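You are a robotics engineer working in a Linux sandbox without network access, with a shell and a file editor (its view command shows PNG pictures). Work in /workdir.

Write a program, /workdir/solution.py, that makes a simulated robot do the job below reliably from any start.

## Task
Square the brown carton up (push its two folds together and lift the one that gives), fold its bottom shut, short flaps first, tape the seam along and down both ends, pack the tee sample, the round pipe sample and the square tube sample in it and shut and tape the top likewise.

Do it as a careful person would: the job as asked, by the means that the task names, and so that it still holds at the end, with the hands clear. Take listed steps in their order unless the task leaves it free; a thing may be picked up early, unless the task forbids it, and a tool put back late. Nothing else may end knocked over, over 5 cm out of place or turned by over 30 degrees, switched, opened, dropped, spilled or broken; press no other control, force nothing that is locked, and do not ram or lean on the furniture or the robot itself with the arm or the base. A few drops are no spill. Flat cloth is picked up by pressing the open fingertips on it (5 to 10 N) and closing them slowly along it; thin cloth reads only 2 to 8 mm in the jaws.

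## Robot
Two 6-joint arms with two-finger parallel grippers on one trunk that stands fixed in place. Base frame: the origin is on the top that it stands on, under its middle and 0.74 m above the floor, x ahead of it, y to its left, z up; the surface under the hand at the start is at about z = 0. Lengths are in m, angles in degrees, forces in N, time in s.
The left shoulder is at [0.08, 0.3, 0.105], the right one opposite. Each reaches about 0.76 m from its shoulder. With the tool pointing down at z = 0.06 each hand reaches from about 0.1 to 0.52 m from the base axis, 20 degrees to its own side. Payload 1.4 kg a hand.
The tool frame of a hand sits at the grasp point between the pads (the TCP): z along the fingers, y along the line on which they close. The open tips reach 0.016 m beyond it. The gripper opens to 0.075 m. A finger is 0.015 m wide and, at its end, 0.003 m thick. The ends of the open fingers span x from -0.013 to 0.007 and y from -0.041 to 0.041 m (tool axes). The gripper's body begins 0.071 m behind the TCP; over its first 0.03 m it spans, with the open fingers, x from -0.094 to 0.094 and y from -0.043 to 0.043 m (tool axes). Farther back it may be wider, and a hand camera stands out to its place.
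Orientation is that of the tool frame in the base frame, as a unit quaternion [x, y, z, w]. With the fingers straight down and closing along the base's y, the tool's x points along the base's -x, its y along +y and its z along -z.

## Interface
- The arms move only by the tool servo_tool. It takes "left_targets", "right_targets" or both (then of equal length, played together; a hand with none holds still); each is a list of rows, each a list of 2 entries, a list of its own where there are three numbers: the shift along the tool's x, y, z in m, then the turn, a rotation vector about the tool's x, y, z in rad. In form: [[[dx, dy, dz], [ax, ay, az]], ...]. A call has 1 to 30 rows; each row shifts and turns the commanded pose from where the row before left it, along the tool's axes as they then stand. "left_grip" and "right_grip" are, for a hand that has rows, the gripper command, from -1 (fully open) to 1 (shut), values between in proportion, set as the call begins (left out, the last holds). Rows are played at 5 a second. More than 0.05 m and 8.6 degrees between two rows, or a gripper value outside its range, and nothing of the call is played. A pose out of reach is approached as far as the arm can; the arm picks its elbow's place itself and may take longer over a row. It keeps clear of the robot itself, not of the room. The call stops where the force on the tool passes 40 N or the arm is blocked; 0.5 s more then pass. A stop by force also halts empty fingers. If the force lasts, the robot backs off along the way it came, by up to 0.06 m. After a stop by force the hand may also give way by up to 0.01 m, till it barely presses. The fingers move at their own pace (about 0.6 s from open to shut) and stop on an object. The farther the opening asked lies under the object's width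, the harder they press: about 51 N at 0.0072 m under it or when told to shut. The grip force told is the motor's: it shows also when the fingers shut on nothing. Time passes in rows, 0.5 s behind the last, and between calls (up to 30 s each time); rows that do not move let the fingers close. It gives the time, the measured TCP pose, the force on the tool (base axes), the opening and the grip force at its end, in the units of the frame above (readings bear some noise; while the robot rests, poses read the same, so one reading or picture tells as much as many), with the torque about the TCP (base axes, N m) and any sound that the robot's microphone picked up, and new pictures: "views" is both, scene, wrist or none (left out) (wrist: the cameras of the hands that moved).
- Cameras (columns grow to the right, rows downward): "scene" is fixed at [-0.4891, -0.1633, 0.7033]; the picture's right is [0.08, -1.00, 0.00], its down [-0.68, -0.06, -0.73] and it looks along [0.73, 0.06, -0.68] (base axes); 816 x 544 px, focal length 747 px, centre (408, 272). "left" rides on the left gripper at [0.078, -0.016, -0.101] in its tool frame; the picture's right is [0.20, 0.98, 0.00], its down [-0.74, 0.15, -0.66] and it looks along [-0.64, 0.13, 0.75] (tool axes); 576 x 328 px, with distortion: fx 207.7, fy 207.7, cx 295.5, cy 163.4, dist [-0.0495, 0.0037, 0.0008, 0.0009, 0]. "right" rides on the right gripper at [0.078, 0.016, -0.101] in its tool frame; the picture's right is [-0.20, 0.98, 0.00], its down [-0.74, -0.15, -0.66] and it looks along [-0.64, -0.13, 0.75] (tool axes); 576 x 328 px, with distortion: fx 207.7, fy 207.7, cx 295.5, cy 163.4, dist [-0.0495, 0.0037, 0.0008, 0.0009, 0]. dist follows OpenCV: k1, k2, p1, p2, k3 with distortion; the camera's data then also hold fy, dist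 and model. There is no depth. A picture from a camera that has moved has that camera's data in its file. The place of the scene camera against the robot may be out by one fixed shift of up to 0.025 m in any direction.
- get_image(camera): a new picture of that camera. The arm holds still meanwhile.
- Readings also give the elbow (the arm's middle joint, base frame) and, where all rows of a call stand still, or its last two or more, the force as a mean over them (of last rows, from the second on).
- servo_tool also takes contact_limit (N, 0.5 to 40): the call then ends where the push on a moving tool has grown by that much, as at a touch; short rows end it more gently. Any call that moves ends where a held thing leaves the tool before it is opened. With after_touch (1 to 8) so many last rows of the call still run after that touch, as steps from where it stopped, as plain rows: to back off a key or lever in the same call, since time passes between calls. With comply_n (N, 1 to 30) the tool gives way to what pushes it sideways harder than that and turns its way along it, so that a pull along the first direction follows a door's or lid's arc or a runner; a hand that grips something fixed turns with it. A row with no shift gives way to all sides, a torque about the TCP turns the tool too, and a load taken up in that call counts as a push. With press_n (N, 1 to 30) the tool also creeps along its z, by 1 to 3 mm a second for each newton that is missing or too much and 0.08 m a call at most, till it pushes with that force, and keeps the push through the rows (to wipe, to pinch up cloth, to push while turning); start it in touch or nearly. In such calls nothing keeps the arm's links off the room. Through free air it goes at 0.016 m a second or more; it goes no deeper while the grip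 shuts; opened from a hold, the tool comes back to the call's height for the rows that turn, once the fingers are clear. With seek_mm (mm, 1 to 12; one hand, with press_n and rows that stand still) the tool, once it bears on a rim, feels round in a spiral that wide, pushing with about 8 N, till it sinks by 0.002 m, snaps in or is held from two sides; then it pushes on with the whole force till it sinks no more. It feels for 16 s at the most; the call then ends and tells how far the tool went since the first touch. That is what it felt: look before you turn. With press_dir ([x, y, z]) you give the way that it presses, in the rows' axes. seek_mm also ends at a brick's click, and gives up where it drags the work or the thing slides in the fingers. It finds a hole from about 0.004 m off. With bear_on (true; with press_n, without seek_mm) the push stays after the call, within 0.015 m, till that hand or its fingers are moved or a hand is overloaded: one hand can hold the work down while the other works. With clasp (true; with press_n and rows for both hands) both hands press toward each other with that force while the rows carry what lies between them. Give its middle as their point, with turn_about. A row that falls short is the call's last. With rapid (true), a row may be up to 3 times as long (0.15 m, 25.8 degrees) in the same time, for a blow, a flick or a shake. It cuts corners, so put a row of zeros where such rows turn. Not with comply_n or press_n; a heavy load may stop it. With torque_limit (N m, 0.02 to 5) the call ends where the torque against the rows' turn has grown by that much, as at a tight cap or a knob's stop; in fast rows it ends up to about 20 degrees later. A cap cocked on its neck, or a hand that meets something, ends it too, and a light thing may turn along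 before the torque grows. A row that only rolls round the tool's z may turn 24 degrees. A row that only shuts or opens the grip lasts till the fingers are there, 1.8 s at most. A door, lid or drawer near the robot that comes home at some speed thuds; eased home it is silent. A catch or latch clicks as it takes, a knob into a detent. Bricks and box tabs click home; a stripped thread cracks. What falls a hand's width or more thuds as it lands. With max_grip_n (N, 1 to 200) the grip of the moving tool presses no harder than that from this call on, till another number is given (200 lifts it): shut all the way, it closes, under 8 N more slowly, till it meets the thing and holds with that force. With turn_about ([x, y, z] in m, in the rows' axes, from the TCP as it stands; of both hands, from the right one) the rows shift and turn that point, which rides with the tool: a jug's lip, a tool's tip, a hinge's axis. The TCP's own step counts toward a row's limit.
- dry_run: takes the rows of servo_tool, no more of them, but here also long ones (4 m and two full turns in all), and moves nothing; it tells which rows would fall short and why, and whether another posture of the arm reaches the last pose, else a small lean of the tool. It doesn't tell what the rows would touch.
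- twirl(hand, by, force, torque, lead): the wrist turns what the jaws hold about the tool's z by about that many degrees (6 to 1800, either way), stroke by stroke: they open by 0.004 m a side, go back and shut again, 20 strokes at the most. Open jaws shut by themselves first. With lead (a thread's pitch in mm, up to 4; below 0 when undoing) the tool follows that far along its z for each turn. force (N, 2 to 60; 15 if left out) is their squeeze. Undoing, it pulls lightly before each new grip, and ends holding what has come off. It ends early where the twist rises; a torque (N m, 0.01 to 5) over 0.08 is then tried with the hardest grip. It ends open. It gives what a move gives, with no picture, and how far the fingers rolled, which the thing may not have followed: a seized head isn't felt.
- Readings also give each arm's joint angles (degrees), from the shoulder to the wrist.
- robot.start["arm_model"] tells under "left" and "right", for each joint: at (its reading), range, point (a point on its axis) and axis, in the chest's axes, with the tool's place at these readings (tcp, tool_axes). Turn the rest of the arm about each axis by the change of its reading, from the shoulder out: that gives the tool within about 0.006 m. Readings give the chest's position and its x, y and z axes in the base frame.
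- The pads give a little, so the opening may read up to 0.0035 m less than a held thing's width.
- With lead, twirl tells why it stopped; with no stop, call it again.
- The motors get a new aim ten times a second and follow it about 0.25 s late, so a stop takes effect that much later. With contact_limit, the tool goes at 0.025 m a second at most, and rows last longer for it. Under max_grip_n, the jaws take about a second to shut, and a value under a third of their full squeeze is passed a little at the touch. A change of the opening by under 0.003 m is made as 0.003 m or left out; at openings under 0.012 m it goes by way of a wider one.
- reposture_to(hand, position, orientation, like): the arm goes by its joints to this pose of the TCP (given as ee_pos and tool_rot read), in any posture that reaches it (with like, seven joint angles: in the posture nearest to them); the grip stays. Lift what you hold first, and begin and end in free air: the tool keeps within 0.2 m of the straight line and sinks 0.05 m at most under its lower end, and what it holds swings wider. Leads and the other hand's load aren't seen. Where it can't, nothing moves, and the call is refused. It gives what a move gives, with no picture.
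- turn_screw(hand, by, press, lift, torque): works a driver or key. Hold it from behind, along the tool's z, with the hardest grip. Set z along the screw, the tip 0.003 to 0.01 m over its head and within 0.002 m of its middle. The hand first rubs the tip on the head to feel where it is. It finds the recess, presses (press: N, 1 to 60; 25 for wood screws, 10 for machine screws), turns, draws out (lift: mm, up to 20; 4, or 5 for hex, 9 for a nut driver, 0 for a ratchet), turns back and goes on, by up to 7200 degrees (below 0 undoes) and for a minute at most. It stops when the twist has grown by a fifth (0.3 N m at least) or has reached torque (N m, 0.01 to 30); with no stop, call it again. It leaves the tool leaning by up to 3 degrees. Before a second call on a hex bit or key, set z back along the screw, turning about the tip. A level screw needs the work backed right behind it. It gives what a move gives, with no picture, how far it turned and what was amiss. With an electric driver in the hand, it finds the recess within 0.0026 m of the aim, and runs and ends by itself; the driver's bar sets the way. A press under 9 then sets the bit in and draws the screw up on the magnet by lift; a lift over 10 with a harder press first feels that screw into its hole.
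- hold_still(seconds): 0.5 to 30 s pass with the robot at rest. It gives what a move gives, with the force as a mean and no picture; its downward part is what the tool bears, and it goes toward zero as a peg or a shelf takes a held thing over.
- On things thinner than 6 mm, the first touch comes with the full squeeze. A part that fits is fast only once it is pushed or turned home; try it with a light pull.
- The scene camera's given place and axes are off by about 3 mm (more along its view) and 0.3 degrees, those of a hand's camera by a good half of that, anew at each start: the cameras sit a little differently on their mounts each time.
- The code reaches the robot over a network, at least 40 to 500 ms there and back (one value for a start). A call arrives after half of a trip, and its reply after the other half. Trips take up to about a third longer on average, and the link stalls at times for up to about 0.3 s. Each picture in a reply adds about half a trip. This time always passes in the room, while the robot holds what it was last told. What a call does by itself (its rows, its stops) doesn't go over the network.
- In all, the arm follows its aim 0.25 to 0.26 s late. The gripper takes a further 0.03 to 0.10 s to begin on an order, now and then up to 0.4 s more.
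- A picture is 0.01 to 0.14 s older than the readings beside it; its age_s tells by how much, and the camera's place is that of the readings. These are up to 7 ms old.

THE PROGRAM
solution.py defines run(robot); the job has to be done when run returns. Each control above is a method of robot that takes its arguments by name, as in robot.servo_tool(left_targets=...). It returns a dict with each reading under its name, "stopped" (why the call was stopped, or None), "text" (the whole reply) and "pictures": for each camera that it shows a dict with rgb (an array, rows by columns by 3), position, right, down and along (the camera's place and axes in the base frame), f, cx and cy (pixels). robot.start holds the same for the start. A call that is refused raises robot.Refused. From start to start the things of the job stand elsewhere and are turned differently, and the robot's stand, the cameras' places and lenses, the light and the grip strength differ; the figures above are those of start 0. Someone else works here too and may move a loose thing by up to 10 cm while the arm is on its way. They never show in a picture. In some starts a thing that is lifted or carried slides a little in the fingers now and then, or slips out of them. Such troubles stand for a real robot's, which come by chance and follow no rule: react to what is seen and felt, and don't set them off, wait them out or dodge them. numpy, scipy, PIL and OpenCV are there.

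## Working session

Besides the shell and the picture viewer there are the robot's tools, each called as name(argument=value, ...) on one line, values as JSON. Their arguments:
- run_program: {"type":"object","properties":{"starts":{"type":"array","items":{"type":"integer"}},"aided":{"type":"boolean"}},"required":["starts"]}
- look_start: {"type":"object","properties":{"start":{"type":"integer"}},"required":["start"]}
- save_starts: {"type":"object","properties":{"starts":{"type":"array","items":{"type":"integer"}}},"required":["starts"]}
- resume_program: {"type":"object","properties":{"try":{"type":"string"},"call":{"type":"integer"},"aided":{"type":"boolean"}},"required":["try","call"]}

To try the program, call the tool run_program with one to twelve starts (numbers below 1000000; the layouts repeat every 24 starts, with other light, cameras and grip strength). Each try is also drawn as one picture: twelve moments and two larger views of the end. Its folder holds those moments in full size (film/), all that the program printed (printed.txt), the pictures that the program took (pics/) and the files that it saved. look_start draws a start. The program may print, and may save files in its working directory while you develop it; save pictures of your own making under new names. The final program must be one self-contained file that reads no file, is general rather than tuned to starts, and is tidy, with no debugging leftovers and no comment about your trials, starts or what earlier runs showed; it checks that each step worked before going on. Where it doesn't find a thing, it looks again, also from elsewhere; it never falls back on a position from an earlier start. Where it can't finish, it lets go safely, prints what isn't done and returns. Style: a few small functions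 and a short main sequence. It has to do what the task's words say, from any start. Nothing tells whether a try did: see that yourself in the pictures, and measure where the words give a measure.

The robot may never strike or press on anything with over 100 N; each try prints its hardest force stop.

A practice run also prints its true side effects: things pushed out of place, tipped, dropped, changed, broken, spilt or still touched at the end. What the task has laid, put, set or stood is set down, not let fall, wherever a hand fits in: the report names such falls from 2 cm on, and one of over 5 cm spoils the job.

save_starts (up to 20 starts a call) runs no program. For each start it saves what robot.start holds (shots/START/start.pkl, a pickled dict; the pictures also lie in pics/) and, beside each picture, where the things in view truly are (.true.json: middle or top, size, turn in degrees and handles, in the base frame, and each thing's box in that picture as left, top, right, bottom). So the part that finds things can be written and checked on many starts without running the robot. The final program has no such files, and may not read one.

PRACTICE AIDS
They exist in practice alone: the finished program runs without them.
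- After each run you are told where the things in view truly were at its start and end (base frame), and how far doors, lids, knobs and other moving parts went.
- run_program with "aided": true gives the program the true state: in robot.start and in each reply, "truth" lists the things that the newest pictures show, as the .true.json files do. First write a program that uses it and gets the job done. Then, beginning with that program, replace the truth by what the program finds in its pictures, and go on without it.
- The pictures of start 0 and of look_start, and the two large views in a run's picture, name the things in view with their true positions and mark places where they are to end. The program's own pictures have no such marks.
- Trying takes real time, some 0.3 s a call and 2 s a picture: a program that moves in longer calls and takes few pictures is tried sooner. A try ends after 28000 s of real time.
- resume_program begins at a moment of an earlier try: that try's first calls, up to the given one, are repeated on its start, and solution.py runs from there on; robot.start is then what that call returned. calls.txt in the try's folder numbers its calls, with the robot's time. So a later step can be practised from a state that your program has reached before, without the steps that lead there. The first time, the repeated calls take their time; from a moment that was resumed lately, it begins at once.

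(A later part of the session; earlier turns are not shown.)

```bash
cd /workdir && awk '/== s0/,/== s1/' runs/093_start26/printed.txt | grep -v "find carton\|find leaf" | cut -c1-170 | head -50; grep -n "gun" runs/093_start26/printed.txt | cut -c1-150 | head -20
```

```text
== s0 @32 t67 W2.0 C(176,-219,6)(-49,0,0)
#leaflet left 14 (489,48,-43,104,25) 0.02
! room #40 left -0.007
! room #44 left -0.006
   dry every row is in reach
#48 edge |l p(130,53,94) e(-5,-7,4) a(-3,1,0) F(4,3,-2) g3 W2.0 C(176,-222,6)(-48,0,0)
! room #48 left -0.074
! room #49 left -0.021
! room #50 left -0.021
#51 slid |l p(316,153,92) e(4,1,1) a(0,-1,0) F(0,-4,-6) g3 W2.0 C(176,-222,6)(-48,0,0)
! room #51 left -0.007
== leaflet @56 t104 W2.0 C(176,-222,6)(-48,0,0)
#61 find tee sample 3v 0.52 (679,-295,39)  err (-3,0)(-1)
#grasp tee sample (-5,13,36,-12) 0.008
#69 grip |r p(670,-292,29) e(-6,6,4) a(1,1,0) F(9,-2,-1) g5 W2.0 C(176,-222,6)(-48,0,0)
#spot tee sample (464,-583,32) 0.008
#81 set |r p(460,-585,26) e(-1,0,2) a(0,0,0) F(-7,12,-3) g5 W2.0 C(176,-222,6)(-48,0,0)
#86 find tee sample 3v 0.62 (464,-581,33)  err (-5,-2)(0)
#91 find tape gun 3v 0.69 (435,-447,49)  err (-1,-2)(-1)
#grasp tape gun (0,0,80,0) 0.008
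#98 grip |r p(407,-505,22) e(-2,1,-1) a(0,0,0) F(-5,4,0) g22 W2.0 C(176,-222,6)(-48,0,0)
#hold 0.56 (-3,0,2,-1,-3,3)
#rake square tube sample (-2,23,9,161) 0.017
#104 hover |r p(797,-237,288) e(-1,-2,-1) a(0,0,0) F(-22,-2,-4) g22 W2.0 C(177,-222,6)(-48,0,0)
#105 hook 0.006 |r p(794,-236,214) e(-4,-1,20) a(0,-3,0) F(2,0,2) g22 W2.0 C(177,-222,6)(-48,0,0)
#106 raked |r p(689,-246,223) e(2,-6,-2) a(0,-1,-1) F(12,0,-7) g22 W2.0 C(177,-222,6)(-48,0,0)
#spot tape gun (116,-461,139) 0.012
   dry right hand would fall short: row 1 (row 1: the arm would meet the robot's body; short by 0.013 m and 3.0 degrees; no clear posture reaches the last pose from here)
#137 set |r p(201,-525,23) e(1,-4,4) a(0,-1,-5) F(5,4,-5) g23 W2.0 C(175,-177,6)(-81,1,0)
   >>#140 ['heard: thud, thud']
#144 find square tube sample 3v 0.78 (734,-199,26)  err (3,-2)(-1)
#149 find square tube sample 3v 0.53 (741,-198,23)  err (10,-1)(-4)
#grasp square tube sample (-14,-10,37,7) 0.01
#158 grip |r p(730,-199,25) e(2,4,3) a(0,-1,1) F(14,1,0) g30 W2.0 C(176,-176,6)(-81,0,0)
#spot square tube sample (475,-465,21) 0.009
#171 set |r p(465,-469,21) e(1,1,2) a(0,0,0) F(2,-4,-2) g30 W2.0 C(175,-176,6)(-81,0,0)
#176 find square tube sample 3v 0.72 (465,-469,19)  err (0,-1)(0)
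== s1 @176 t274 W2.0 C(175,-176,6)(-81,0,0)
6:#22 find tape gun 11v 0.85 (433,-448,51)  err (-3,-3)(1)
32:#91 find tape gun 3v 0.69 (435,-447,49)  err (-1,-2)(-1)
33:#grasp tape gun (0,0,80,0) 0.008
40:#spot tape gun (116,-461,139) 0.012
123:#622 NOT FOUND tape gun 3v
124:#625 NOT FOUND tape gun 3v
125:#629 NOT FOUND tape gun 5v
126:#629 NOT FOUND tape gun 2v
127:#633 NOT FOUND tape gun 7v
128:#633 NOT FOUND tape gun 2v
129:#637 NOT FOUND tape gun 9v
130:#637 NOT FOUND tape gun 2v
131:#640 NOT FOUND tape gun 11v
132:#640 NOT FOUND tape gun 2v
133:#644 NOT FOUND tape gun 13v
134:#644 NOT FOUND tape gun 2v
135:#644 NOT FOUND tape gun 13v
136:TROUBLE #644 the tape gun is not to be seen ['tape:2047', 'pick:1315', 'approach:1261']
142:#659 NOT FOUND tape gun 3v
143:#662 NOT FOUND tape gun 3v
```

```bash
cd /workdir && awk '/== s4/,/== end/' runs/093_start43/printed.txt | cut -c1-190 | head -40
```

```text
== s4 @561 t1015 W87.4 B96/95/53/53 T4/0/1/0 C(312,-197,127)(-50,0,-90)
#pins {'left': ('(2,8,-40)', 0.025), 'right': ('(127,31,-179)', 0.012)}
#566 find carton 3v 0.70 (312,-200,-50,92,98,54,95,53)  err (-1,-4)(0,-1)
#572 pin |l p(229,-100,112) e(2,0,1) a(0,0,0) F(-3,8,0) g0 |r p(384,-302,113) e(0,0,-1) a(-1,0,0) F(7,-8,-1) g0 W87.4 B96/95/53/53 T4/0/1/0 C(312,-197,127)(-50,0,-90)
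#573 pin |l p(240,-102,112) e(3,1,1) a(0,0,1) F(-5,9,2) g0 |r p(388,-309,112) e(0,-1,-2) a(-1,0,0) F(-3,3,-1) g0 W87.4 B96/95/53/53 T4/0/1/0 C(320,-201,127)(-52,0,-90)
#574 pin |l p(249,-105,111) e(3,1,1) a(0,-1,1) F(-5,9,2) g0 |r p(393,-315,112) e(1,0,-2) a(0,0,0) F(-3,3,0) g0 W87.4 B96/95/53/53 T4/0/1/0 C(327,-206,127)(-53,0,-90)
#579 find carton 3v 0.68 (326,-212,-52,92,98,54,95,53)  err (0,-6)(0,-1)
#584 find tape gun 3v 0.73 (447,-554,42)  err (-4,-9)(0)
#grasp tape gun (1,0,81,-7) 0.006
#592 grip |r p(411,-610,22) e(-2,0,-1) a(0,0,-1) F(9,-8,0) g22 W87.4 B96/95/53/53 T4/?/1/0 C(326,-207,127)(-52,0,-90)
   >>#594 ['stopped in row 9 (right hand): the held thing left the tool; the commanded pose is now the measured one']
TROUBLE #596 stopped in row 9 (right hand): the held thing left the tool; the commanded pose is now the measured one ['tape:2049', 'approach:1258', 'bring:1221', 'travel:800', 'set_out:820',
#604 find carton 3v 0.69 (327,-211,-53,92,98,54,95,54)  err (1,-4)(-1,0)
#607 find carton 3v 0.70 (327,-211,-53,92,98,54,95,54) g0 err (1,-4)(-1,0)
#607 find carton 3v 0.67 (327,-211,-53,92,98,54,95,54) g0 err (0,-4)(-1,0)
#607 find carton 3v 0.67 (326,-211,-53,92,98,54,95,54) g0 err (0,-4)(-1,0)
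#607 find carton 3v 0.67 (326,-211,-53,92,98,54,95,54) g0 err (0,-4)(-1,0)
#612 find tape gun 3v 0.72 (495,-579,55)  err (-2,-4)(1)
#617 find tape gun 3v 0.67 (493,-582,54)  err (-4,-7)(0)
#grasp tape gun (0,0,83,20) -0.024
TROUBLE #617 no room to take the tape gun ['tape:2047']
#624 find carton 3v 0.69 (327,-210,-53,92,98,54,95,54)  err (1,-4)(-1,0)
#627 find carton 3v 0.68 (327,-210,-53,92,98,54,95,54) g0 err (1,-4)(-1,0)
#627 find carton 3v 0.68 (327,-210,-53,92,98,54,95,54) g0 err (1,-4)(-1,0)
#627 find carton 3v 0.68 (327,-210,-53,92,99,54,95,54) g0 err (1,-4)(-1,0)
#627 find carton 3v 0.68 (327,-210,-53,92,99,54,95,54) g0 err (1,-4)(-1,0)
#631 find tape gun 3v 0.75 (494,-580,54)  err (-3,-5)(0)
#grasp tape gun (-6,-1,95,28) -0.015
TROUBLE #631 no room to take the tape gun ['tape:2047']
#638 find carton 3v 0.66 (327,-210,-53,92,99,54,95,54)  err (0,-4)(-1,0)
#641 find carton 3v 0.66 (327,-210,-53,92,99,54,95,54) g0 err (1,-4)(-1,0)
#641 find carton 3v 0.67 (322,-204,-53,86,99,53,95,54) g0 err (-4,3)(0,-7)
#641 find carton 3v 0.68 (321,-203,-53,84,99,53,95,54) g0 err (-5,4)(0,-8)
#641 find carton 3v 0.68 (321,-203,-53,84,99,53,95,54) g0 err (-5,4)(0,-9)
#645 find tape gun 3v 0.69 (495,-579,55)  err (-2,-4)(1)
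#grasp tape gun (0,0,84,20) -0.024
TROUBLE #645 no room to take the tape gun ['tape:2047']
Not done: taping its bottom, turning it upright, packing the tee, packing the pipe, packing the tube, folding its top, taping its top, putting things back (no room to take the tape gun).
== end @649 t1187 W87.4 B96/95/53/53 T4/0/1/? C(326,-206,127)(-52,0,-90)
```

View /workdir/runs/093_start26/film.png

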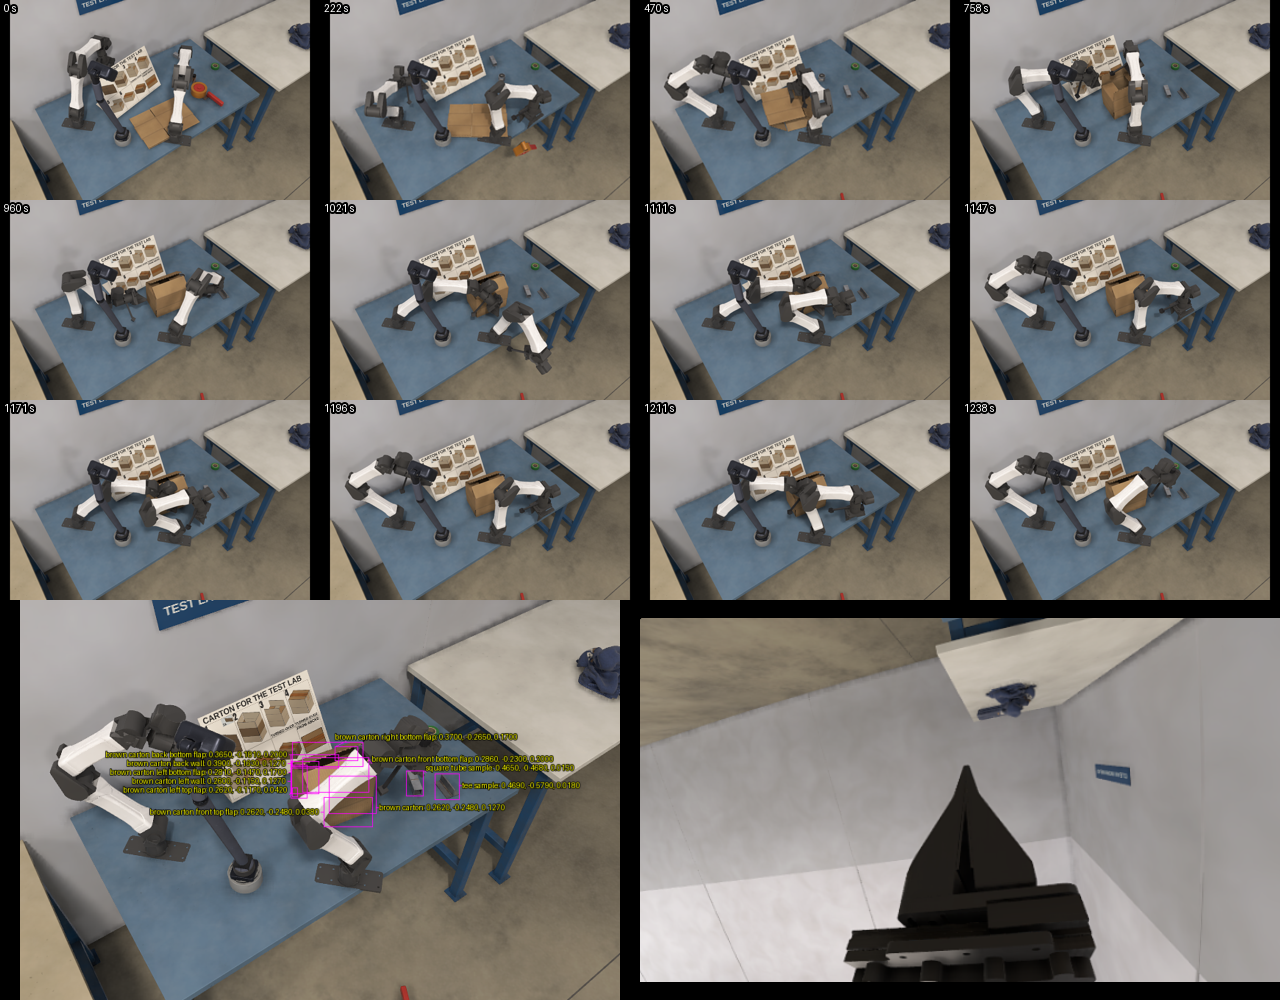

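```bash
cd /workdir && cat src/j_bench.py src/k_pack.py
```

```text
# ---------------------------------------------------------------- making room on the bench

FOOT = grid(np.linspace(-.21, .21, 15), (-.096, 0, .096), [.015])     # of the leaflet
HOOK = V(.153, -.052, .053)     # the rim of the gun's roller


def leaflet_room(b, M, P, radii=0):
    """How far the leaflet, at the poses M, stays from these balls."""
    return outside(xf(inv(M), P), radii, b.leaflet.solids(np.zeros(3)))


def by_edge(h, M, up, pitch, off=0, aslant=0):
    """Jaws on the side edge of the leaflet's face."""
    edge = T(xf(Leaflet.parts[0], V(.2 * SIDE[h], .006, up)), rz(-SIDE[h] * aslant))
    return M @ edge @ T(axes=Leaflet.parts[0, :3, :3] @ pointing(180 * (h == R), pitch)) @ T(Z * -off)


def swung(h, M, angle):
    """Where the leaflet gets to when its edge is drawn forward till it has turned by the angle."""
    pivot = T((-.087 * SIDE[h], -.03, 0))
    return M @ pivot @ flat(0, 0, -SIDE[h] * angle) @ inv(pivot)


def move_leaflet(b, need, usual, span):
    """Takes the leaflet by an edge and slides it to a pose near the usual one for which need(pose) is above 0.

    Where no hand can line up with an edge, the open jaws first swing the leaflet round."""
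    def room(h, swing, x, y, yaw, up, pitch):
        M, start = flat(x, y, yaw), b.leaflet.pose
        hand = [by_edge(h, place, up, pitch, off, aslant) for off in (0, .04)
                for place, aslant in ((start, swing), (swung(h, start, swing), 0), (M, 0))]
        folded = ik(h, np.stack(np.broadcast_arrays(*hand)))[0][..., 2].max(0)
        return np.min([need(M), b.fit(h, hand, ('leaflet', 'arm'), .04) * 5 + .01, (170 - folded) / 300,
                       outside(xf(M, FOOT), 0, b.obstacles(['leaflet'])) * 5], 0)

    def best(h, swing):
        x = choose(lambda *x: room(h, swing, *x), (*usual, .13, 15), (*span, .1, 13), .02)
        return min(room(h, swing, *x), .015) - .03 * norm(x[:2] - usual[:2]) - swing / 2000, h, swing, x

    def plan():
        choices = [best(h, 0) for h in BASE]
        if max(choices)[0] < -.012:
            choices += [best(h, swing) for h in BASE for swing in (14, 26)]
        choice[:] = _, h, swing, x = max(choices)
        print('#leaflet', h, swing, I(x * V(1000, 1000, 1, 1000, 1)), round(float(room(h, swing, *x)), 3))
        return {h: by_edge(h, b.leaflet.pose, *x[3:], .04, swing)}

    choice = []
    approach(b, b.leaflet, plan, {L: .05, R: .05})
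    (_, h, swing, x), start = choice, b.leaflet.pose
    if b.leaflet.home is None:
        b.leaflet.home = b.leaflet.x.copy()
    for off in (.035, 0):
        b.move(h, by_edge(h, start, *x[3:], off, swing), .01)
        b.settle(h)
    b.play({h: [by_edge(h, swung(h, start, a), *x[3:], 0, swing - a) for a in range(swing + 1)]})
    b.grip(h, 1)
    b.say('edge', h)
    if b.gap(h) > .001:
        b.follow({h: [by_edge(h, M, *x[3:]) for M in line(swung(h, start, swing), flat(*x[:3]), .01, 1.5)]})
        b.say('slid', h)
        b.relax(h)
        b.leaflet.x = x[:3]
        note(b, b.leaflet)
    b.grip(h, jaws(.04))
    b.move(h, b.goal[h] @ T(Z * -.04), .01)
    see(b, b.leaflet, least=.45)


def rake(b, thing):
    """Draws a far sample nearer with the nose of the gun that the right hand holds; tells whether there was room."""
    def hook(turn, lean, drawn, z):
        head = deg(np.arctan2(*(p - BASE[R])[1::-1]))
        u = rz(head + turn)[..., 0]
        behind = abs(u @ thing.pose[:3, :3]) @ thing.half + .022 - drawn
        axes = rz(head) @ ry(90 - lean) @ rx(180) @ rz(9)
        return T(p + u * behind[..., None] + Z * z, axes) @ T(-HOOK) @ inv(b.held[1])

    def room(turn, first, last, drawn):
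        poses = [hook(turn, *at, z) for at in ((first, 0), (last, drawn)) for z in (.005, .07)]
        lane = p + Z * .01 + V(1, .7, .4)[:, None] * (poses[2] - poses[0])[..., None, :3, 3]
        return np.minimum(b.fit(R, poses, (thing.name, 'arm')), outside(lane, .02, b.obstacles([thing.name])))

    p = thing.pose[:3, 3]
    usual = 0, 18, 10, np.clip(distance(thing) - .5, .11, .16)
    turn, first, last, drawn = x = choose(room, usual, (35, 22, 25, .04), .015)
    print('#rake', thing.name, I(x * V(1, 1, 1, 1000)), round(float(room(*x)), 3))
    if room(*x) < -.01:
        return False
    bring(b, {R: hook(turn, first, 0, .08)})
    b.say('hover', R)
    with suppress(Short):
        b.move(R, hook(turn, first, 0, -.014), .005)
    z = (b.pose(R) - hook(turn, first, 0, 0))[2, 3]
    b.say(f'hook {z:.3f}', R)
    with suppress(Short):
        b.play({R: line(hook(turn, first, .003, min(z, .015)), hook(turn, last, drawn, min(z, .015) + .003), .006)})
    b.say('raked', R)
    step = (drawn - .02) * unit((hook(turn, 0, .1, 0) - hook(turn, 0, 0, 0))[:2, 3])
    b.solids[thing.name] = [part for t in (0, .33, .67, 1) for part in thing.solids(thing.x + V(*step * t, 0))]
    thing.x[:2] += step * .6
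    with suppress(Short):
        b.nudge(R, Z * .07, .015)
    return True


def lane(thing):
    """The strip of the bench along which a far sample is drawn."""
    return box(flat(*thing.x[:2], deg(np.arctan2(*(thing.x[:2] - BASE[R][:2])[::-1]))), (-.2, -.07, -1), (0, .07, 1))


def draw_near(b, zone=()):
    """Rakes the samples one by one, each over a clear bench, till the right hand reaches them all."""
    for _ in range(7):
        far = out_of_reach(b)
        if not far:
            return
        lanes = [lane(thing) for thing in far]
        for thing in sorted(b.samples.values(), key=distance):
            if thing not in far and within(thing, lanes):
                with suppress(Blocked):
                    bring_closer(b, thing, [*zone, *lanes])
        pick(b, b.gun)
        check_hold(b)
        raked = next((thing for thing in far if rake(b, thing)), far[0])
        del lanes[far.index(raked)]
        put(b, free_spot(b, b.gun.x, (.35, .35, 90), [*zone, *lanes])[0])
        for thing in far:
            if norm(thing.x[:2] - raked.x[:2]) < .2:
                inspect(b, thing)


def foreseen(b):
    """The robot as it will be when the carton stands open for packing."""
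    carton = b.carton if b.carton.height == UPRIGHT else turned(b.carton.but(TAPING))[0]
    return unladen(b, carton=carton.solids(carton.x))


def bring_closer(b, thing, zone=()):
    """Sets a sample down outside the zone, if possible where it can be taken straight from above."""
    others = [other for other in (b.gun, *b.samples.values()) if other is not thing]
    if best_grasp(b, thing)[0] < 0:
        _, grasp, x = best_grasp(b, thing, skip=[other.name for other in others])
        P, radii, _, _ = b.balls(R, ik(R, thing.pose @ grasp.pose(*x))[0], grasp.opening)
        for other in others:
            set_aside(b, other, [*zone, *[box(T(p), [-r - .015] * 3, [r + .015] * 3) for p, r in zip(P, radii)]])
    pick(b, thing)
    usual, later = (.5, -.35, yaw_of(b.pose(R) @ b.held[1])), foreseen(b)
    for again in ([g.pose(*g.usual) for g in thing.grasps(True)], [inv(b.held[1])]):
        spot, room = free_spot(b, usual, (.25, .35, 90), zone, lambda pose: np.max(
            [grasp_room(later, thing, pose @ M, .06) for M in again], 0) - .006)
        if room > 0:
            break
    put(b, spot)
    see(b, thing, least=.5)


def work_zone(b):
    """The part of the bench that the carton is going to pass over, with room for the right hand at its end."""
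    def area(M, x0, x1, y0, y1):
        return box(M, (x0, y0, -1), (x1, y1, 1))

    flats = [lerp(b.carton.pose, OPENING, t) for t in (.2, .6, 1)]
    tubes = [lerp(OPENING, TIPPING, t) for t in (.5, 1)] + [FOLDING, TAPING]
    return ([area(M, -.12, .265, -.13, .13) for M in flats] + [area(OPENING, .2, .335, -.1, .06)]
            + [area(M, -.12, .12, -.13, .13) for M in tubes] + [area(M, 0, .2, -.07, .07) for M in tubes])


def distance(thing):
    return norm(thing.x[:2] - BASE[R][:2])


def out_of_reach(b):
    """The samples that lie too far off for the right hand, the nearest first."""
    return [thing for thing in sorted(b.samples.values(), key=distance)
            if distance(thing) > .53 and best_grasp(unladen(b), thing, skip=(Gun.name, *b.samples))[0] < .007]


def arm_room(b):
    """Balls that fill the arms where they come near the leaflet: at the carton, and out at the samples."""
    hands = [(L, anchor(OPENING)), (L, on_top(b.carton.but(TAPING, height=UPRIGHT), -.035, .06, 0, -42, 45))]
    lanes = []
    for thing in b.samples.values():
        room, grasp, x = best_grasp(b, thing, skip=list(b.solids))
        if room < .007:
            lanes.append((np.linspace(BASE[R], V(*thing.x[:2], .06), 12), [.06] * 12))
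        elif distance(thing) > .45:
            hands.append((R, thing.pose @ grasp.pose(*x)))
    return [np.concatenate(part) for part in zip(*[b.balls(h, ik(h, M)[0], 0)[:2] for h, M in hands], *lanes)]


def make_room(b):
    """Gets the leaflet and the small things out of the carton's way, and the samples within reach."""
    def need(M):
        return np.minimum(leaflet_room(b, M, *arms), outside(xf(M, FOOT), 0, zone) + .006)

    arms, zone = arm_room(b), work_zone(b)
    for least in (-.007, -.012, -.02):
        if need(b.leaflet.pose) < least:
            with suppress(Blocked):
                move_leaflet(b, need, b.leaflet.x, (.3, .3, 40))
    b.mark('leaflet')
    zone.append(solid(T(), [-Y], [.12]))
    draw_near(b, zone)
    set_aside(b, b.gun, zone[:-1])
    for thing in sorted(b.samples.values(), key=distance):
        if within(thing, zone[:-1]) or best_grasp(foreseen(b), thing, skip=(Gun.name, *b.samples))[0] < .002:
            bring_closer(b, thing, zone)


def astray(thing):
    return thing.home is not None and (V(*dist(thing.pose, flat(*thing.home))) > (.035, 26)).any()


def tidy(b):
    """Puts back what was moved, first sliding the carton from the leaflet's place, and takes the hands away."""
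    def room(x, y, yaw):
        C = flat(x, y, yaw)
        pins = [pin_room(b, h, [C @ T(Z * .07)], usual, ('carton', 'arm', 'leaflet')) for h, usual in PINS.items()]
        return np.min([leaflet_room(b, flat(*b.leaflet.home), xf(C, base)) + .007,
                       clearance(b, xf(C, base), ('carton', 'leaflet'))] + pins, 0)

    base = grid(np.linspace(-.114, .114, 9), np.linspace(-.08, .08, 7), [0])
    for _ in range(3):
        if astray(see(b, b.gun)):
            pick(b, b.gun)
            put(b, free_spot(b, b.gun.home, (.02, .02, 12))[0])
        if astray(b.leaflet):
            if leaflet_room(b, flat(*b.leaflet.home), xf(b.carton.pose, base)) < -.012:
                slide(b, flat(*choose(room, b.carton.x[:3], (.15, .15, 35), .015)))
            move_leaflet(b, lambda M: leaflet_room(b, M, xf(b.carton.pose, base)) + .015, b.leaflet.home, (.02, .02, 20))
    for h in BASE:
        withdraw(b, h)
    if astray(b.gun) or astray(b.leaflet):
        raise Trouble('not everything is back in its place')


# ---------------------------------------------------------------- packing

BERTHS = {Tee: (.047, 10), Pipe: (-.047, 0), Tube: (.005, 0)}     # across the carton, and how the hand leans there


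def fetch(b, thing):
    """Takes a sample straight from above. One that lies too far off for that is first set down nearer."""
    for _ in range(3):
        see(b, thing, least=.5)
        if best_grasp(b, thing, True)[0] > .002:
            return pick(b, thing, True)
        if best_grasp(b, thing, skip=(Gun.name, *b.samples))[0] < -.002:
            draw_near(b)
        bring_closer(b, thing)
    raise Trouble(f'the {thing.name} cannot be taken from above')


def pack(b, kind):
    """Sets a sample down in the middle of the carton's length, where the short flaps will pass over it."""
    def inside(y, z, lean):
        return b.carton.pose @ T((0, y, z), rx(lean) @ pointing(0, 90))

    thing, (y, lean) = b.samples[kind.name], BERTHS[kind]
    withdraw(b, L)
    fetch(b, thing)
    approach(b, b.carton, lambda: {R: inside(.005, .24, 19)})
    b.settle(R)
    M = inside(y, .007, lean) @ T(-b.held[1][:3, 3] * (0, 1, 1))
    way = [inside(.005, .24, 19), inside(.005, .17, 8), inside(0, .125, 0), shift(M, Z * .045)]
    for pose in way:
        b.move(R, pose, .015)
        b.settle(R)
        b.say('in', R)
    lower(b, M)
    if dist(b.pose(R), M)[0] > .016:
        raise Trouble(f'the {thing.name} does not go down into the carton')
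    release(b, .009)
    del b.samples[thing.name], b.solids[thing.name]
    for pose in way[::-1]:
        b.move(R, pose, .015)
```

```bash
cd /workdir && cat dev/hist.py; python3 dev/hist.py 093_start26 106 141 r | cut -c1-170; sed -n 1,60p runs/093_start26/calls.txt | head -3; sed -n 106,141p runs/093_start26/calls.txt | cut -c1-80 | awk '{printf "%s | ", $0}' | cut -c1-1500
```

```text
# hist.py RUN a b [lr] : state per call, tips in the true carton frame
exec(open('/workdir/dev/vis.py').read())
lg=load(sys.argv[1])['log'];a,z=int(sys.argv[2]),int(sys.argv[3]);hs=[h for h in BASE if h[0] in (sys.argv[4] if len(sys.argv)>4 else 'lr')];last=None
for e in lg:
    if a<=e['n']<=z:
        b=Dev(Still(e['r']));b.fix=e['fix'];BASE.update({h:BUILT[h]+b.fix[SLOT[h]+6:][:3] for h in BASE});b._seen=e['seen'];M=cpose(b) if b._seen else None
        if M is not None and M[2,1]<-.7: M=M@T(axes=rx(90))
        elif M is not None and M[2,1]>.7: M=M@T(axes=rx(-90))
        o=''.join(f" |{h[0]} {'t'+I(xf(inv(M)@b.pose(h),END)*1000) if M is not None else I(b.pose(h)[:3,3]*1000)} e{I((np.eye(3) if M is None else M[:3,:3].T)@(b.pose(h)-e['goal'][h])[:3,3]*1000)} F{I((np.eye(3) if M is None else M[:3,:3].T)@b.force(h))} g{b.gap(h)*1000:.0f}" for h in hs)
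        s=carton_state(b).replace('T1/-0/?/0','')
        k=(e['r']['time'])
        if k!=last: print(e['n'],o,s)
        last=k
106  |r t(370,378,218) e(6,-3,-2) F(8,9,-7) g22 W2.0 C(177,-222,6)(-48,0,0)
107  |r t(366,381,285) e(3,0,-4) F(1,-1,-11) g22 W2.0 C(177,-222,6)(-48,0,0)
109  |r t(407,-39,151) e(201,136,85) F(6,4,4) g22 W2.0 C(176,-222,6)(-48,0,0)
110  |r t(345,-8,72) e(38,41,10) F(9,13,0) g22 W2.0 C(175,-177,6)(-81,0,0)
112  |r t(346,-9,38) e(39,40,16) F(7,11,5) g22 W2.0 C(175,-177,6)(-81,0,0)
114  |r t(346,-11,31) e(39,38,9) F(7,15,2) g22 W2.0 C(175,-177,6)(-81,0,0)
116  |r t(344,-13,27) e(37,36,5) F(7,17,-2) g23 W2.0 C(175,-177,6)(-81,0,0)
119  |r t(344,-16,27) e(37,33,5) F(10,21,-3) g24 W2.0 C(175,-177,6)(-81,0,0)
121  |r t(347,-24,19) e(40,25,9) F(11,20,6) g25 W2.0 C(175,-177,6)(-81,0,0)
123  |r t(348,-25,13) e(41,25,3) F(9,19,5) g25 W2.0 C(175,-177,6)(-81,0,0)
125  |r t(347,-26,9) e(41,24,3) F(10,19,6) g25 W2.0 C(175,-177,6)(-81,0,0)
127  |r t(347,-27,6) e(40,23,3) F(9,18,7) g25 W2.0 C(175,-177,7)(-81,0,0)
129  |r t(346,-28,6) e(40,23,4) F(8,19,6) g25 W2.0 C(175,-177,7)(-81,1,0)
131  |r t(346,-28,4) e(39,22,5) F(10,20,7) g25 W2.0 C(175,-177,7)(-81,1,0)
133  |r t(346,-28,4) e(39,22,8) F(9,20,12) g25 W2.0 C(175,-177,7)(-81,1,0)
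135  |r t(346,-28,4) e(39,22,12) F(9,18,16) g25 W2.0 C(175,-177,7)(-81,1,0)
137  |r t(351,-28,6) e(4,0,4) F(-3,5,-5) g23 W2.0 C(175,-177,6)(-81,1,0)
138  |r t(334,-49,-1) e(-11,-19,2) F(-1,1,-1) g58 W2.0 C(175,-177,6)(-81,0,0)
139  |r t(276,-78,56) e(-59,-42,2) F(-1,2,-3) g58 W2.0 C(175,-177,6)(-81,0,0)
140  |r t(363,68,73) e(2,1,0) F(-4,-4,-3) g58 W2.0 C(175,-177,6)(-81,0,0)
141  |r t(157,482,110) e(-4,-1,-2) F(-5,-15,-2) g0 W2.0 C(176,-176,6)(-81,0,0)
1 0.1 s get_image
2 0.3 s get_image
3 0.5 s get_image
106 188.5 s servo_tool | 107 190.2 s servo_tool | 108 192.8 s dry_run | 109 199.5 s servo_tool | 110 203.3 s servo_tool | 111 203.5 s dry_run | 112 204.7 s servo_tool | 113 204.8 s dry_run | 114 205.7 s servo_tool | 115 205.8 s dry_run | 116 206.9 s servo_tool | 117 207.0 s dry_run | 118 207.1 s dry_run | 119 208.0 s servo_tool | 120 208.1 s dry_run | 121 209.1 s servo_tool | 122 209.3 s dry_run | 123 210.1 s servo_tool | 124 210.2 s dry_run | 125 211.3 s servo_tool | 126 211.4 s dry_run | 127 212.4 s servo_tool | 128 212.6 s dry_run | 129 213.6 s servo_tool | 130 213.8 s dry_run | 131 214.8 s servo_tool | 132 214.9 s dry_run | 133 216.0 s servo_tool | 134 216.1 s dry_run | 135 217.1 s servo_tool | 136 217.3 s dry_run | 137 218.7 s servo_tool | 138 220.4 s servo_tool | 139 222.0 s servo_tool | 140 224.0 s servo_tool | 141 228.2 s servo_tool | 
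```

```bash
cd /workdir && grep -n "TROUBLE\|gun\|#tint\|#aside\|#hold\|>>\|== s" runs/093_start44/printed.txt | awk -F: '$1>0' | sed -n '/== s4/,$p' | cut -c1-170 | head -70
```

```text
133:== s4 @612 t1083 W87.6 B96/95/53/54 T4/?/1/0 C(310,-204,127)(-47,0,-90)
140:#635 find tape gun 3v 0.71 (545,-322,69)  err (1,0)(1)
141:#grasp tape gun (0,0,80,0) 0.012
144:#hold 0.7 (0,1,-4,3,-1,4)
163:#aside (-41,40,-24)
188:#spot tape gun (547,-325,68) 0.012
192:#tint (-99,-99,-99,-99,-99,5,5,5,5,5,5,5,6,6,6,6,6,6,6,6,6,0,0,0,0)
193:#tint (-99,-99,-99,-99,-99,5,5,5,5,5,5,5,6,6,6,6,6,6,6,6,6,0,0,0,0)
194:#tint (5,6,6,7,5,5,5,5,6,7,7,6,6,6,6,6,6,6,6,6,6,0,0,0,0)
195:#tint (5,6,6,7,5,5,5,5,6,7,7,6,6,6,6,6,6,6,6,6,6,0,0,0,0)
196:#tint (5,6,6,7,5,5,5,5,6,7,7,6,6,6,6,6,6,6,6,6,6,0,0,0,0)
197:TROUBLE #768 the tape does not cover the seam []
204:#tint (-99,-99,-99,-99,6,6,6,6,6,6,6,5,5,6,6,6,6,6,6,6,6,0,0,0,0)
205:#tint (-99,-99,-99,-99,6,6,6,6,6,6,6,5,5,6,6,6,6,6,6,6,6,0,0,0,0)
206:#tint (6,6,7,7,6,6,6,6,6,6,6,6,6,6,6,6,6,6,6,6,6,0,0,0,0)
207:#tint (6,6,7,7,6,6,6,6,6,6,6,6,6,6,6,6,6,6,6,6,6,0,0,0,0)
208:#tint (6,6,7,7,6,6,6,6,6,6,6,6,6,6,6,6,6,6,6,6,6,0,0,0,0)
209:#793 find tape gun 3v 0.75 (544,-330,67)  err (2,-3)(0)
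210:#grasp tape gun (0,0,80,0) 0.012
213:#hold 0.64 (1,1,3,3,-1,3)
233:#aside (-41,40,-22)
259:#spot tape gun (544,-331,67) 0.012
263:#tint (-99,-99,-99,-99,-99,5,5,5,5,5,5,5,6,6,6,6,6,6,6,6,6,0,0,0,0)
264:#tint (-99,-99,-99,-99,-99,5,5,5,5,5,5,5,6,6,6,6,6,6,6,6,6,0,0,0,0)
265:#tint (7,8,8,8,5,5,6,6,6,6,6,6,6,6,6,6,6,6,6,6,6,0,0,0,0)
266:#tint (7,8,8,8,5,5,6,6,6,6,6,6,6,6,6,6,6,6,6,6,6,0,0,0,0)
267:#tint (7,8,8,8,5,5,6,6,6,6,6,6,6,6,6,6,6,6,6,6,6,0,0,0,0)
268:TROUBLE #925 the tape does not cover the seam []
275:#tint (-99,-99,-99,-99,6,6,6,6,6,6,5,5,5,6,6,6,6,6,6,6,6,0,0,0,0)
276:#tint (-99,-99,-99,-99,6,6,6,6,6,6,5,5,5,6,6,6,6,6,6,6,6,0,0,0,0)
277:#tint (5,5,6,7,6,6,6,6,6,6,7,6,6,6,6,6,6,6,6,6,6,0,0,0,0)
278:#tint (5,5,6,7,6,6,6,6,6,6,7,6,6,6,6,6,6,6,6,6,6,0,0,0,0)
279:#tint (5,5,6,7,6,6,6,6,6,6,7,6,6,6,6,6,6,6,6,6,6,0,0,0,0)
280:#950 find tape gun 3v 0.78 (543,-337,65)  err (1,-4)(0)
281:#grasp tape gun (0,0,80,0) 0.012
284:#hold 0.7 (0,1,3,3,-1,4)
303:#aside (-40,40,-22)
330:#spot tape gun (543,-337,65) 0.015
334:#tint (-99,-99,-99,-99,-99,5,5,5,5,5,5,5,6,6,6,6,6,6,6,6,6,7,7,7,7)
335:#tint (-99,-99,-99,-99,-99,5,5,5,5,5,5,5,6,6,6,6,6,6,6,6,6,7,7,7,7)
336:#tint (6,6,7,8,5,5,5,6,6,6,6,6,6,6,6,6,6,6,6,6,6,7,7,7,7)
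337:#tint (6,6,7,8,5,5,5,6,6,6,6,6,6,6,6,6,6,6,6,6,6,7,7,7,7)
338:#tint (6,6,7,8,5,5,5,6,6,6,6,6,6,6,6,6,6,6,6,6,6,7,7,7,7)
339:== s5 @1087 t1756 W87.5 B96/95/90/90 T5/-0/0/? C(324,-208,127)(-52,0,-90)
356:== s6 @1128 t1818 W87.5 B93/92/90/90 T5/-0/0/1 C(325,-208,52)(-54,0,90)
367:== s7 @1177 t1889 W87.5 B90/90/90/90 T5/-0/-1/1 C(327,-208,53)(-53,0,90)
378:== s8 @1230 t1958 W87.5 B90/90/90/90 T4/-0/-1/1 C(327,-208,53)(-53,0,90)
380:#1239 find tape gun 3v 0.72 (545,-338,64)  err (1,-2)(0)
381:#grasp tape gun (0,0,80,0) 0.012
383:#spot tape gun (489,-472,51) 0.013
385:#1264 find tape gun 3v 0.69 (495,-476,47)  err (0,0)(1)
402:== s9 @1340 t2108 W87.5 B90/90/90/90 T4/-0/-1/1 C(327,-208,52)(-53,0,90)
440:== s10 @1547 t2453 W87.5 T92/96/53/53 C(327,-209,52)(-53,0,90)
441:#1552 find tape gun 3v 0.70 (495,-479,46)  err (0,-3)(0)
442:#grasp tape gun (0,0,80,0) 0.012
445:#hold 0.67 (2,1,3,3,-2,3)
464:#aside (-45,42,-25)
489:#spot tape gun (405,-417,48) 0.012
493:#tint (-99,-99,-99,-99,6,6,6,6,6,6,6,6,5,5,5,5,5,6,6,6,6,-99,-99,-99,-99)
494:#tint (-99,-99,-99,-99,6,6,6,6,6,6,6,6,5,5,5,5,5,6,6,6,6,0,0,0,0)
495:#tint (7,7,7,8,6,6,6,6,6,6,6,6,6,6,5,5,5,6,6,6,6,0,0,0,0)
496:#tint (7,7,7,8,6,6,6,6,6,6,6,6,6,6,5,5,5,6,6,6,6,0,0,0,0)
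497:#tint (7,7,7,8,6,6,6,6,6,6,6,6,6,6,5,5,5,6,6,6,6,0,0,0,0)
498:TROUBLE #1679 the tape does not cover the seam []
505:#tint (-99,-99,-99,-99,3,3,6,6,6,6,6,6,6,6,6,6,6,6,6,6,6,-99,-99,-99,-99)
506:#tint (-99,-99,-99,-99,3,3,6,6,6,6,6,6,6,6,6,6,6,6,6,6,6,0,0,0,0)
507:#tint (6,7,6,7,4,4,6,6,6,6,6,6,6,6,6,6,6,6,6,6,6,0,0,0,0)
508:#tint (6,7,6,7,4,4,6,6,6,6,6,6,6,6,6,6,6,6,6,6,6,0,0,0,0)
509:#tint (6,7,6,7,4,4,6,6,6,6,6,6,6,6,6,6,6,6,6,6,6,0,0,0,0)
510:#1707 find tape gun 3v 0.79 (403,-419,46)  err (0,-3)(0)
```

```bash
cd /workdir && grep -c "held thing left" runs/0[89]*/printed.txt | grep -v ":0"; cat dev/vis.py; sed -n 1,288p src/a_geo.py | grep -n "^def \|^class \|^[A-Z]" | cut -c1-150
```

```text
runs/087_start3/printed.txt:2
runs/092_start1/printed.txt:2
runs/093_start43/printed.txt:2
runs/093_start44/printed.txt:2
exec(open('/workdir/dev/lib.py').read())
exec(open('/workdir/dev/harness.py').read())
class Still:
    def __init__(s,r): s.start=r
def load(run): return pickle.load(open(sorted(glob.glob(f'/workdir/runs/{run}*'))[0]+'/log.pkl','rb'))
def revive(snap,fix=None):
    b=Dev(Still(snap['r']),dict(snap));b._seen=snap['seen']
    if fix is not None: b.fix=fix
    return b
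def review(e,fix=None,tints=None):
    n,name,p,snap=e;b=revive(snap,fix)
    if tints: b.tints=tints
    v=Job.view(b,name,dict(p,rgb=cv2.imdecode(p['rgb'],1)));v.n=n;return v
PAL=np.uint8([(200,100,0),(60,120,170),(0,160,255),(0,0,255),(0,255,0),(220,220,220)])
def draw(v,things,zoom=1,crop=False):
    im=np.uint8(255*np.clip(v.rgb[:,:,::-1]/255,0,1)**.8).copy();im[v.robot<9]=im[v.robot<9]*.7
    im=cv2.resize(im,None,fx=zoom,fy=zoom,interpolation=cv2.INTER_CUBIC)
    for t in things:
        keep,mine,uv,out=outline(v,t.shapes,t.poses(t.x))
        if len(keep):
            off,ok=borders(v,uv,out,mine,4)
            for p,o,k in zip(uv,off,ok): cv2.circle(im,tuple(np.int32(((p+.5)*zoom-.5)*8)),10,(0,255,0) if k and abs(o)<2 else (0,0,255),-1,16,3)
    if crop: t=things[0];c=v.pixels(marks(t.shapes,t.poses(t.x)).mean(0))*zoom;im=cv2.getRectSubPix(im,crop,(int(c[0]),int(c[1])))
    cv2.putText(im,f'{v.n}{v.name[0]}',(3,16),0,.6,(0,255,255),2);return im
15:class Trouble(Exception):
19:class Blocked(Trouble):
23:class Short(Trouble):
29:def V(*a):
33:def unit(v):
37:def wrap(a, period=360):
41:def turn(axis, angle):
51:def rx(a):
55:def ry(a):
59:def rz(a):
63:def rot(v):
67:def rotvec(M):
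71:def T(p=(0, 0, 0), axes=np.eye(3)):
77:def inv(M):
81:def xf(M, P):
87:def shift(M, d):
91:def frame(z, x):
97:def flat(x, y, yaw, z=0):
101:def yaw_of(M):
105:def lerp(A, B, t):
109:def dist(A, B):
113:def line(A, B, step=.03, angle=7):
119:def to_segment(P, A, B):
126:def solid(M, normals, offsets):
132:def box(M, lo, hi):
136:def outside(P, radii, solids):
142:def grid(*axes):
146:def optimise(score, middle, span, step, count):
157:def choose(room, usual, span, enough=.025):
166:L, R = 'left', 'right'
167:OTHER = {L: R, R: L}
168:BUILT = {L: V(.06, .3, .105), R: V(.06, -.3, .105)}
169:BASE = dict(BUILT)                              # where the arms stand by the latest pictures
170:LO = {L: V(-173, -88, 2, -88, -88, -118), R: V(-148, -88, 2, -88, -88, -118)}
171:HI = {L: V(148, 118, 175, 88, 88, 118), R: V(173, 118, 175, 88, 88, 118)}
172:UPPER, FORE, BEND, LINK = .264, np.hypot(.245, .06), deg(np.arctan2(.06, .245)), .074
173:FLANGE, REACH = ry(90), V(.044, 0, .1663)
174:STIFF = V(80, 80, 80, 10, 10, 10)               # N m per rad
175:BIAS = V(3, 3, 3, 12, 12, 6)                    # the most by which a joint's aim is corrected
176:END = V(.002, 0, .016)                          # the end of the shut fingers
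177:TIP = T(-END)
178:X, Y, Z = np.eye(3)
181:def pointing(head, pitch, roll=0):
186:def tip(S, p, *angles):
191:def chain(h, q):
204:def fk(h, q):
208:def ik(h, M):
228:def jacobian(h, q):
236:def lead(h, q, force, at=END):
243:def slack(q):
250:def joint_line(h, a, b, pace):
257:def hand_balls(h, gap):
265:def skim(h, axes, normal):
273:def arm_balls(h, q, hand):
281:def stand():
287:def off_stand(P, radii):
```

```bash
cd /workdir && sed -n '176,188p;316,330p' runs/093_start44/printed.txt | cut -c1-130; echo; sed -n '510,575p' runs/093_start44/printed.txt | grep -v "^#[0-9]* (" | cut -c1-170
```

```text
#721 (109,8,54,0,6) ro (119,-1,2) F (-2,0,-6) Y-5 lean-1 d(8,2,-2) C(-1,5)1
#723 (130,-7,42,0,1) ro (136,1,-16) F (-2,-3,0) Y-1 lean-1 d(8,2,-3) C(-1,5)1
#724 (126,-10,38,-2,1) ro (120,6,-14) F (-1,-3,0) Y5 lean-3 d(8,2,-2) C(-1,5)1
#726 (126,-10,38,-6,1) ro (117,6,-14) F (1,3,-5) Y4 lean-4 d(10,3,-2) C(-1,5)1
#728 (126,-28,38,-6,1) ro (117,0,-31) F (3,2,1) Y-2 lean-3 d(9,3,-3) C(-1,5)0
#730 (126,-46,38,-6,1) ro (117,-1,-49) F (4,1,0) Y-4 lean-3 d(9,3,-2) C(-1,5)0
#732 (126,-64,38,-6,1) ro (118,-1,-68) F (3,0,1) Y-4 lean-3 d(8,2,-2) C(-1,5)0
#734 (126,-64,46,-4,0) ro (118,-4,-63) F (5,2,-10) Y-7 lean-2 d(9,2,-3) C(-1,5)0
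#736 (126,-64,54,-4,0) ro (118,-3,-62) F (5,3,-10) Y-4 lean-2 d(9,3,-2) C(-1,5)0
#738 (126,-64,60,-4,0) ro (120,-3,-61) F (7,2,-8) Y-3 lean-1 d(9,3,-2) C(-2,5)0 snap
#740 (152,-64,60,0,0) ro (157,-2,-65) F (-5,0,-9) Y-1 lean-1 d(6,3,-4) C(-2,5)0
#741 (152,45,66,0,0) ro (160,-3,45) F (-1,4,-10) Y-3 lean-0 d(11,4,-3) C(-2,5)0
#spot tape gun (547,-325,68) 0.012
#1034 (103,7,54,0,6) ro (106,0,11) F (-4,0,-3) Y-4 lean-1 d(5,0,-1) C(2,5)1
#1036 (108,7,54,0,6) ro (111,-1,10) F (-5,-1,-3) Y-6 lean-1 d(5,0,-1) C(2,6)1
#1038 (113,7,54,0,6) ro (129,2,0) F (-1,-2,-5) Y-4 lean-1 d(5,0,-3) C(2,5)1
#1040 (130,-8,42,0,1) ro (144,2,-19) F (-1,-3,0) Y-3 lean-2 d(4,0,-3) C(2,5)1
#1041 (126,-11,38,-2,1) ro (127,7,-19) F (-1,-2,0) Y3 lean-4 d(4,0,-3) C(2,5)1
#1043 (126,-11,38,-6,1) ro (123,4,-19) F (-1,3,-6) Y-4 lean-3 d(7,0,-3) C(2,5)1
#1045 (126,-29,38,-6,1) ro (124,0,-34) F (4,2,0) Y-6 lean-3 d(6,0,-2) C(2,5)1
#1047 (126,-47,38,-6,1) ro (124,-1,-52) F (4,3,1) Y-8 lean-3 d(6,0,-3) C(2,5)1 rip
#1048 (126,-65,38,-6,1) ro (124,-1,-71) F (3,-1,0) Y-9 lean-3 d(5,-1,-2) C(2,6)1
#1050 (126,-65,46,-4,0) ro (124,-2,-66) F (5,2,-9) Y-10 lean-2 d(6,0,-3) C(2,6)1
#1052 (126,-65,54,-4,0) ro (124,-2,-65) F (5,2,-8) Y-10 lean-1 d(6,0,-3) C(2,6)1
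#1054 (126,-65,60,-4,0) ro (127,-5,-59) F (8,4,-7) Y-10 lean-1 d(7,0,-3) C(2,6)1 snap
#1056 (152,-65,60,0,0) ro (163,-2,-69) F (-6,1,-9) Y-7 lean-1 d(4,0,-5) C(2,6)1
#1058 (152,45,66,0,0) ro (163,-2,43) F (-1,5,-11) Y-8 lean-1 d(8,1,-4) C(2,6)1
#spot tape gun (543,-337,65) 0.015

#1707 find tape gun 3v 0.79 (403,-419,46)  err (0,-3)(0)
#grasp tape gun (0,0,80,0) 0.012
#1714 grip |r p(370,-476,22) e(-3,0,-1) a(0,1,1) F(1,0,-1) g22 W87.6 T93/96/90/90 C(327,-209,52)(-53,0,90)
#1723 find carton 3v 0.76 (331,-209,-53,88,94,89,94,89)  err (3,1)(0,0)
#hold 0.67 (-1,1,2,2,-1,4)
#1736 hold |l p(291,-157,110) e(-10,12,-11) a(3,2,0) F(-4,5,23) g43 W87.6 T93/96/90/90 C(327,-209,52)(-53,0,90)
#1739 find carton 3v 0.76 (329,-209,-53,88,90,90,90,90)  err (2,0)(0,0)
== held @1742 t2749 W87.6 T93/96/90/90 C(327,-209,52)(-53,0,90)
#aside (-45,42,-25)
#1770 side |l p(351,-126,114) e(-7,9,-6) a(3,1,1) F(-2,1,13) g0 W87.6 T93/96/90/90 C(328,-209,52)(-53,0,90)
== aside @1770 t2784 W87.6 T93/96/90/90 C(328,-209,52)(-53,0,90)
#spot tape gun (405,-418,48) 0.012
   >>#1814 ['heard: thud', 'stopped in row 6 (right hand): the held thing left the tool; the commanded pose is now the measured one']
TROUBLE #1816 stopped in row 6 (right hand): the held thing left the tool; the commanded pose is now the measured one ['tape:2061', 'put:1363', 'bring:1221', 'travel:800'
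#1824 find carton 3v 0.85 (330,-209,-53,88,90,89,90,90)  err (2,1)(0,1)
#1827 find carton 3v 0.86 (330,-209,-53,88,90,89,90,89) g0 err (2,0)(0,1)
#1827 find carton 3v 0.86 (330,-209,-53,88,90,89,90,89) g0 err (2,0)(0,1)
#1827 find carton 3v 0.86 (330,-209,-53,88,90,89,90,89) g0 err (2,0)(0,1)
#1827 find carton 3v 0.86 (330,-209,-53,88,90,89,90,89) g0 err (2,0)(0,1)
#1830 find carton 3v 0.84 (330,-210,-53,88,94,90,94,90) g0 err (2,0)(0,1)
#tint (-99,-99,-99,-99,2,3,6,6,6,6,6,6,6,6,6,6,6,6,6,6,6,-99,-99,-99,-99)
#tint (-99,-99,-99,-99,2,6,6,6,6,6,6,6,6,6,6,6,6,6,6,6,6,0,0,0,0)
#tint (5,5,5,5,5,6,6,6,6,6,6,6,6,6,6,6,6,6,6,6,6,0,0,0,0)
#tint (5,5,5,5,5,6,6,6,6,6,6,6,6,6,6,6,6,6,6,6,6,0,0,0,0)
#tint (5,5,5,5,5,6,6,6,6,6,6,6,6,6,6,6,6,6,6,6,6,0,0,0,0)
#1846 find tape gun 3v 0.78 (619,-554,109)  err (2,-2)(0)
```

```bash
cd /workdir && for r in runs/093*; do echo "$r $(grep '#tint' $r/printed.txt | awk '{print $2}' | sed 's/.*,\([^,]*,[^,]*,[^,]*,[^,]*,[^,]*\))/\1/' | grep -v 99 | uniq | tr '\n' ' ')"; done; cat dev/strokeq.py; python3 dev/strokeq.py 093 | cut -c1-200
```

```text
runs/093_start25 7,7,7,7,7 7,6,5,5,4 7,6,5,5,5 
runs/093_start26 
runs/093_start31 7,7,7,6,7 
runs/093_start33 7,6,6,6,6 
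runs/093_start34 6,7,7,8,8 7,7,7,8,8 7,8,8,8,7 
runs/093_start35 4,8,7,8,8 6,8,8,8,8 
runs/093_start37 0,0,0,0,0 6,6,6,6,6 8,7,7,7,6 
runs/093_start38 7,7,7,7,7 
runs/093_start43 
runs/093_start44 6,0,0,0,0 6,7,7,7,7 6,0,0,0,0 
runs/093_start47 
runs/093_start52 7,7,6,7,7 6,5,4,4,4 
import re,glob,sys
for d in sorted(x for p in sys.argv[1].split(',') for x in glob.glob('/workdir/runs/'+p+'*')):
    t=open(d+'/printed.txt').read();o=[]
    for m in re.finditer(r'#aside (\S+)\n(.*?)(?:== put|TROUBLE)',t,re.S):
        rows=re.findall(r'^#\d+ \((-?\d+),(-?\d+),(\d+),\S+ ro \((-?\d+),(-?\d+),(-?\d+)\) F \S+ ?(?:Y(-?\d+) lean(-?\d+))?(.*)',m[2],re.M)
        C=re.search(r'C\((\d+,-\d+),(\d+)\)\((-?\d+)',m[2]);top=[r for r in rows if int(r[0])<100]
        if not top: continue
        lag=max(int(r[0])-int(r[3]) for r in top);Y=max((abs(int(r[6])) for r in rows if r[6]),default=-1);sn=[r[2] for r in rows if 'snap' in r[8]]
        o.append(f"{'T' if C and int(C[2])<60 else 'B'}{m[1]} C{C[1] if C else ''},{C[3] if C else ''} lag{lag} Y{Y} s{'/'.join(sn)}")
    print(d.split('/')[-1][:3],d.split('start')[1].ljust(2),' | '.join(o))
093 25 B(-38,39,-21) C320,-210,-53 lag18 Y11 s60 | T(-45,42,-25) C321,-210,-55 lag16 Y7 s38/60
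093 26 
093 31 B(-41,41,-23) C325,-209,-53 lag14 Y8 s60
093 33 B(-39,42,-24) C325,-208,-54 lag22 Y6 s60
093 34 B(-41,40,-23) C323,-209,-52 lag13 Y11 s60 | T(-45,42,-25) C321,-210,-53 lag20 Y10 s38/54
093 35 B(-42,41,-24) C320,-214,-53 lag24 Y7 s60 | T(-45,42,-25) C323,-215,-53 lag19 Y10 s38/54
093 37 B(-32,36,-21) C325,-212,-53 lag19 Y12 s60 | T(-34,38,-22) C326,-212,-53 lag12 Y5 s38/54
093 38 B(-44,41,-24) C324,-206,-53 lag22 Y8 s60
093 43 
093 44 B(-41,40,-24) C323,-209,-52 lag8 Y7 s60 | B(-41,40,-22) C323,-209,-53 lag3 Y9 s60 | B(-40,40,-22) C324,-208,-53 lag-1 Y10 s60 | T(-45,42,-25) C327,-209,-53 lag-1 Y8 s54 | T(-45,42,-25) C328,-20
093 47 
093 52 B(-42,41,-23) C324,-208,-54 lag19 Y8 s54 | T(-45,42,-25) C325,-207,-56 lag15 Y9 s38/54
```

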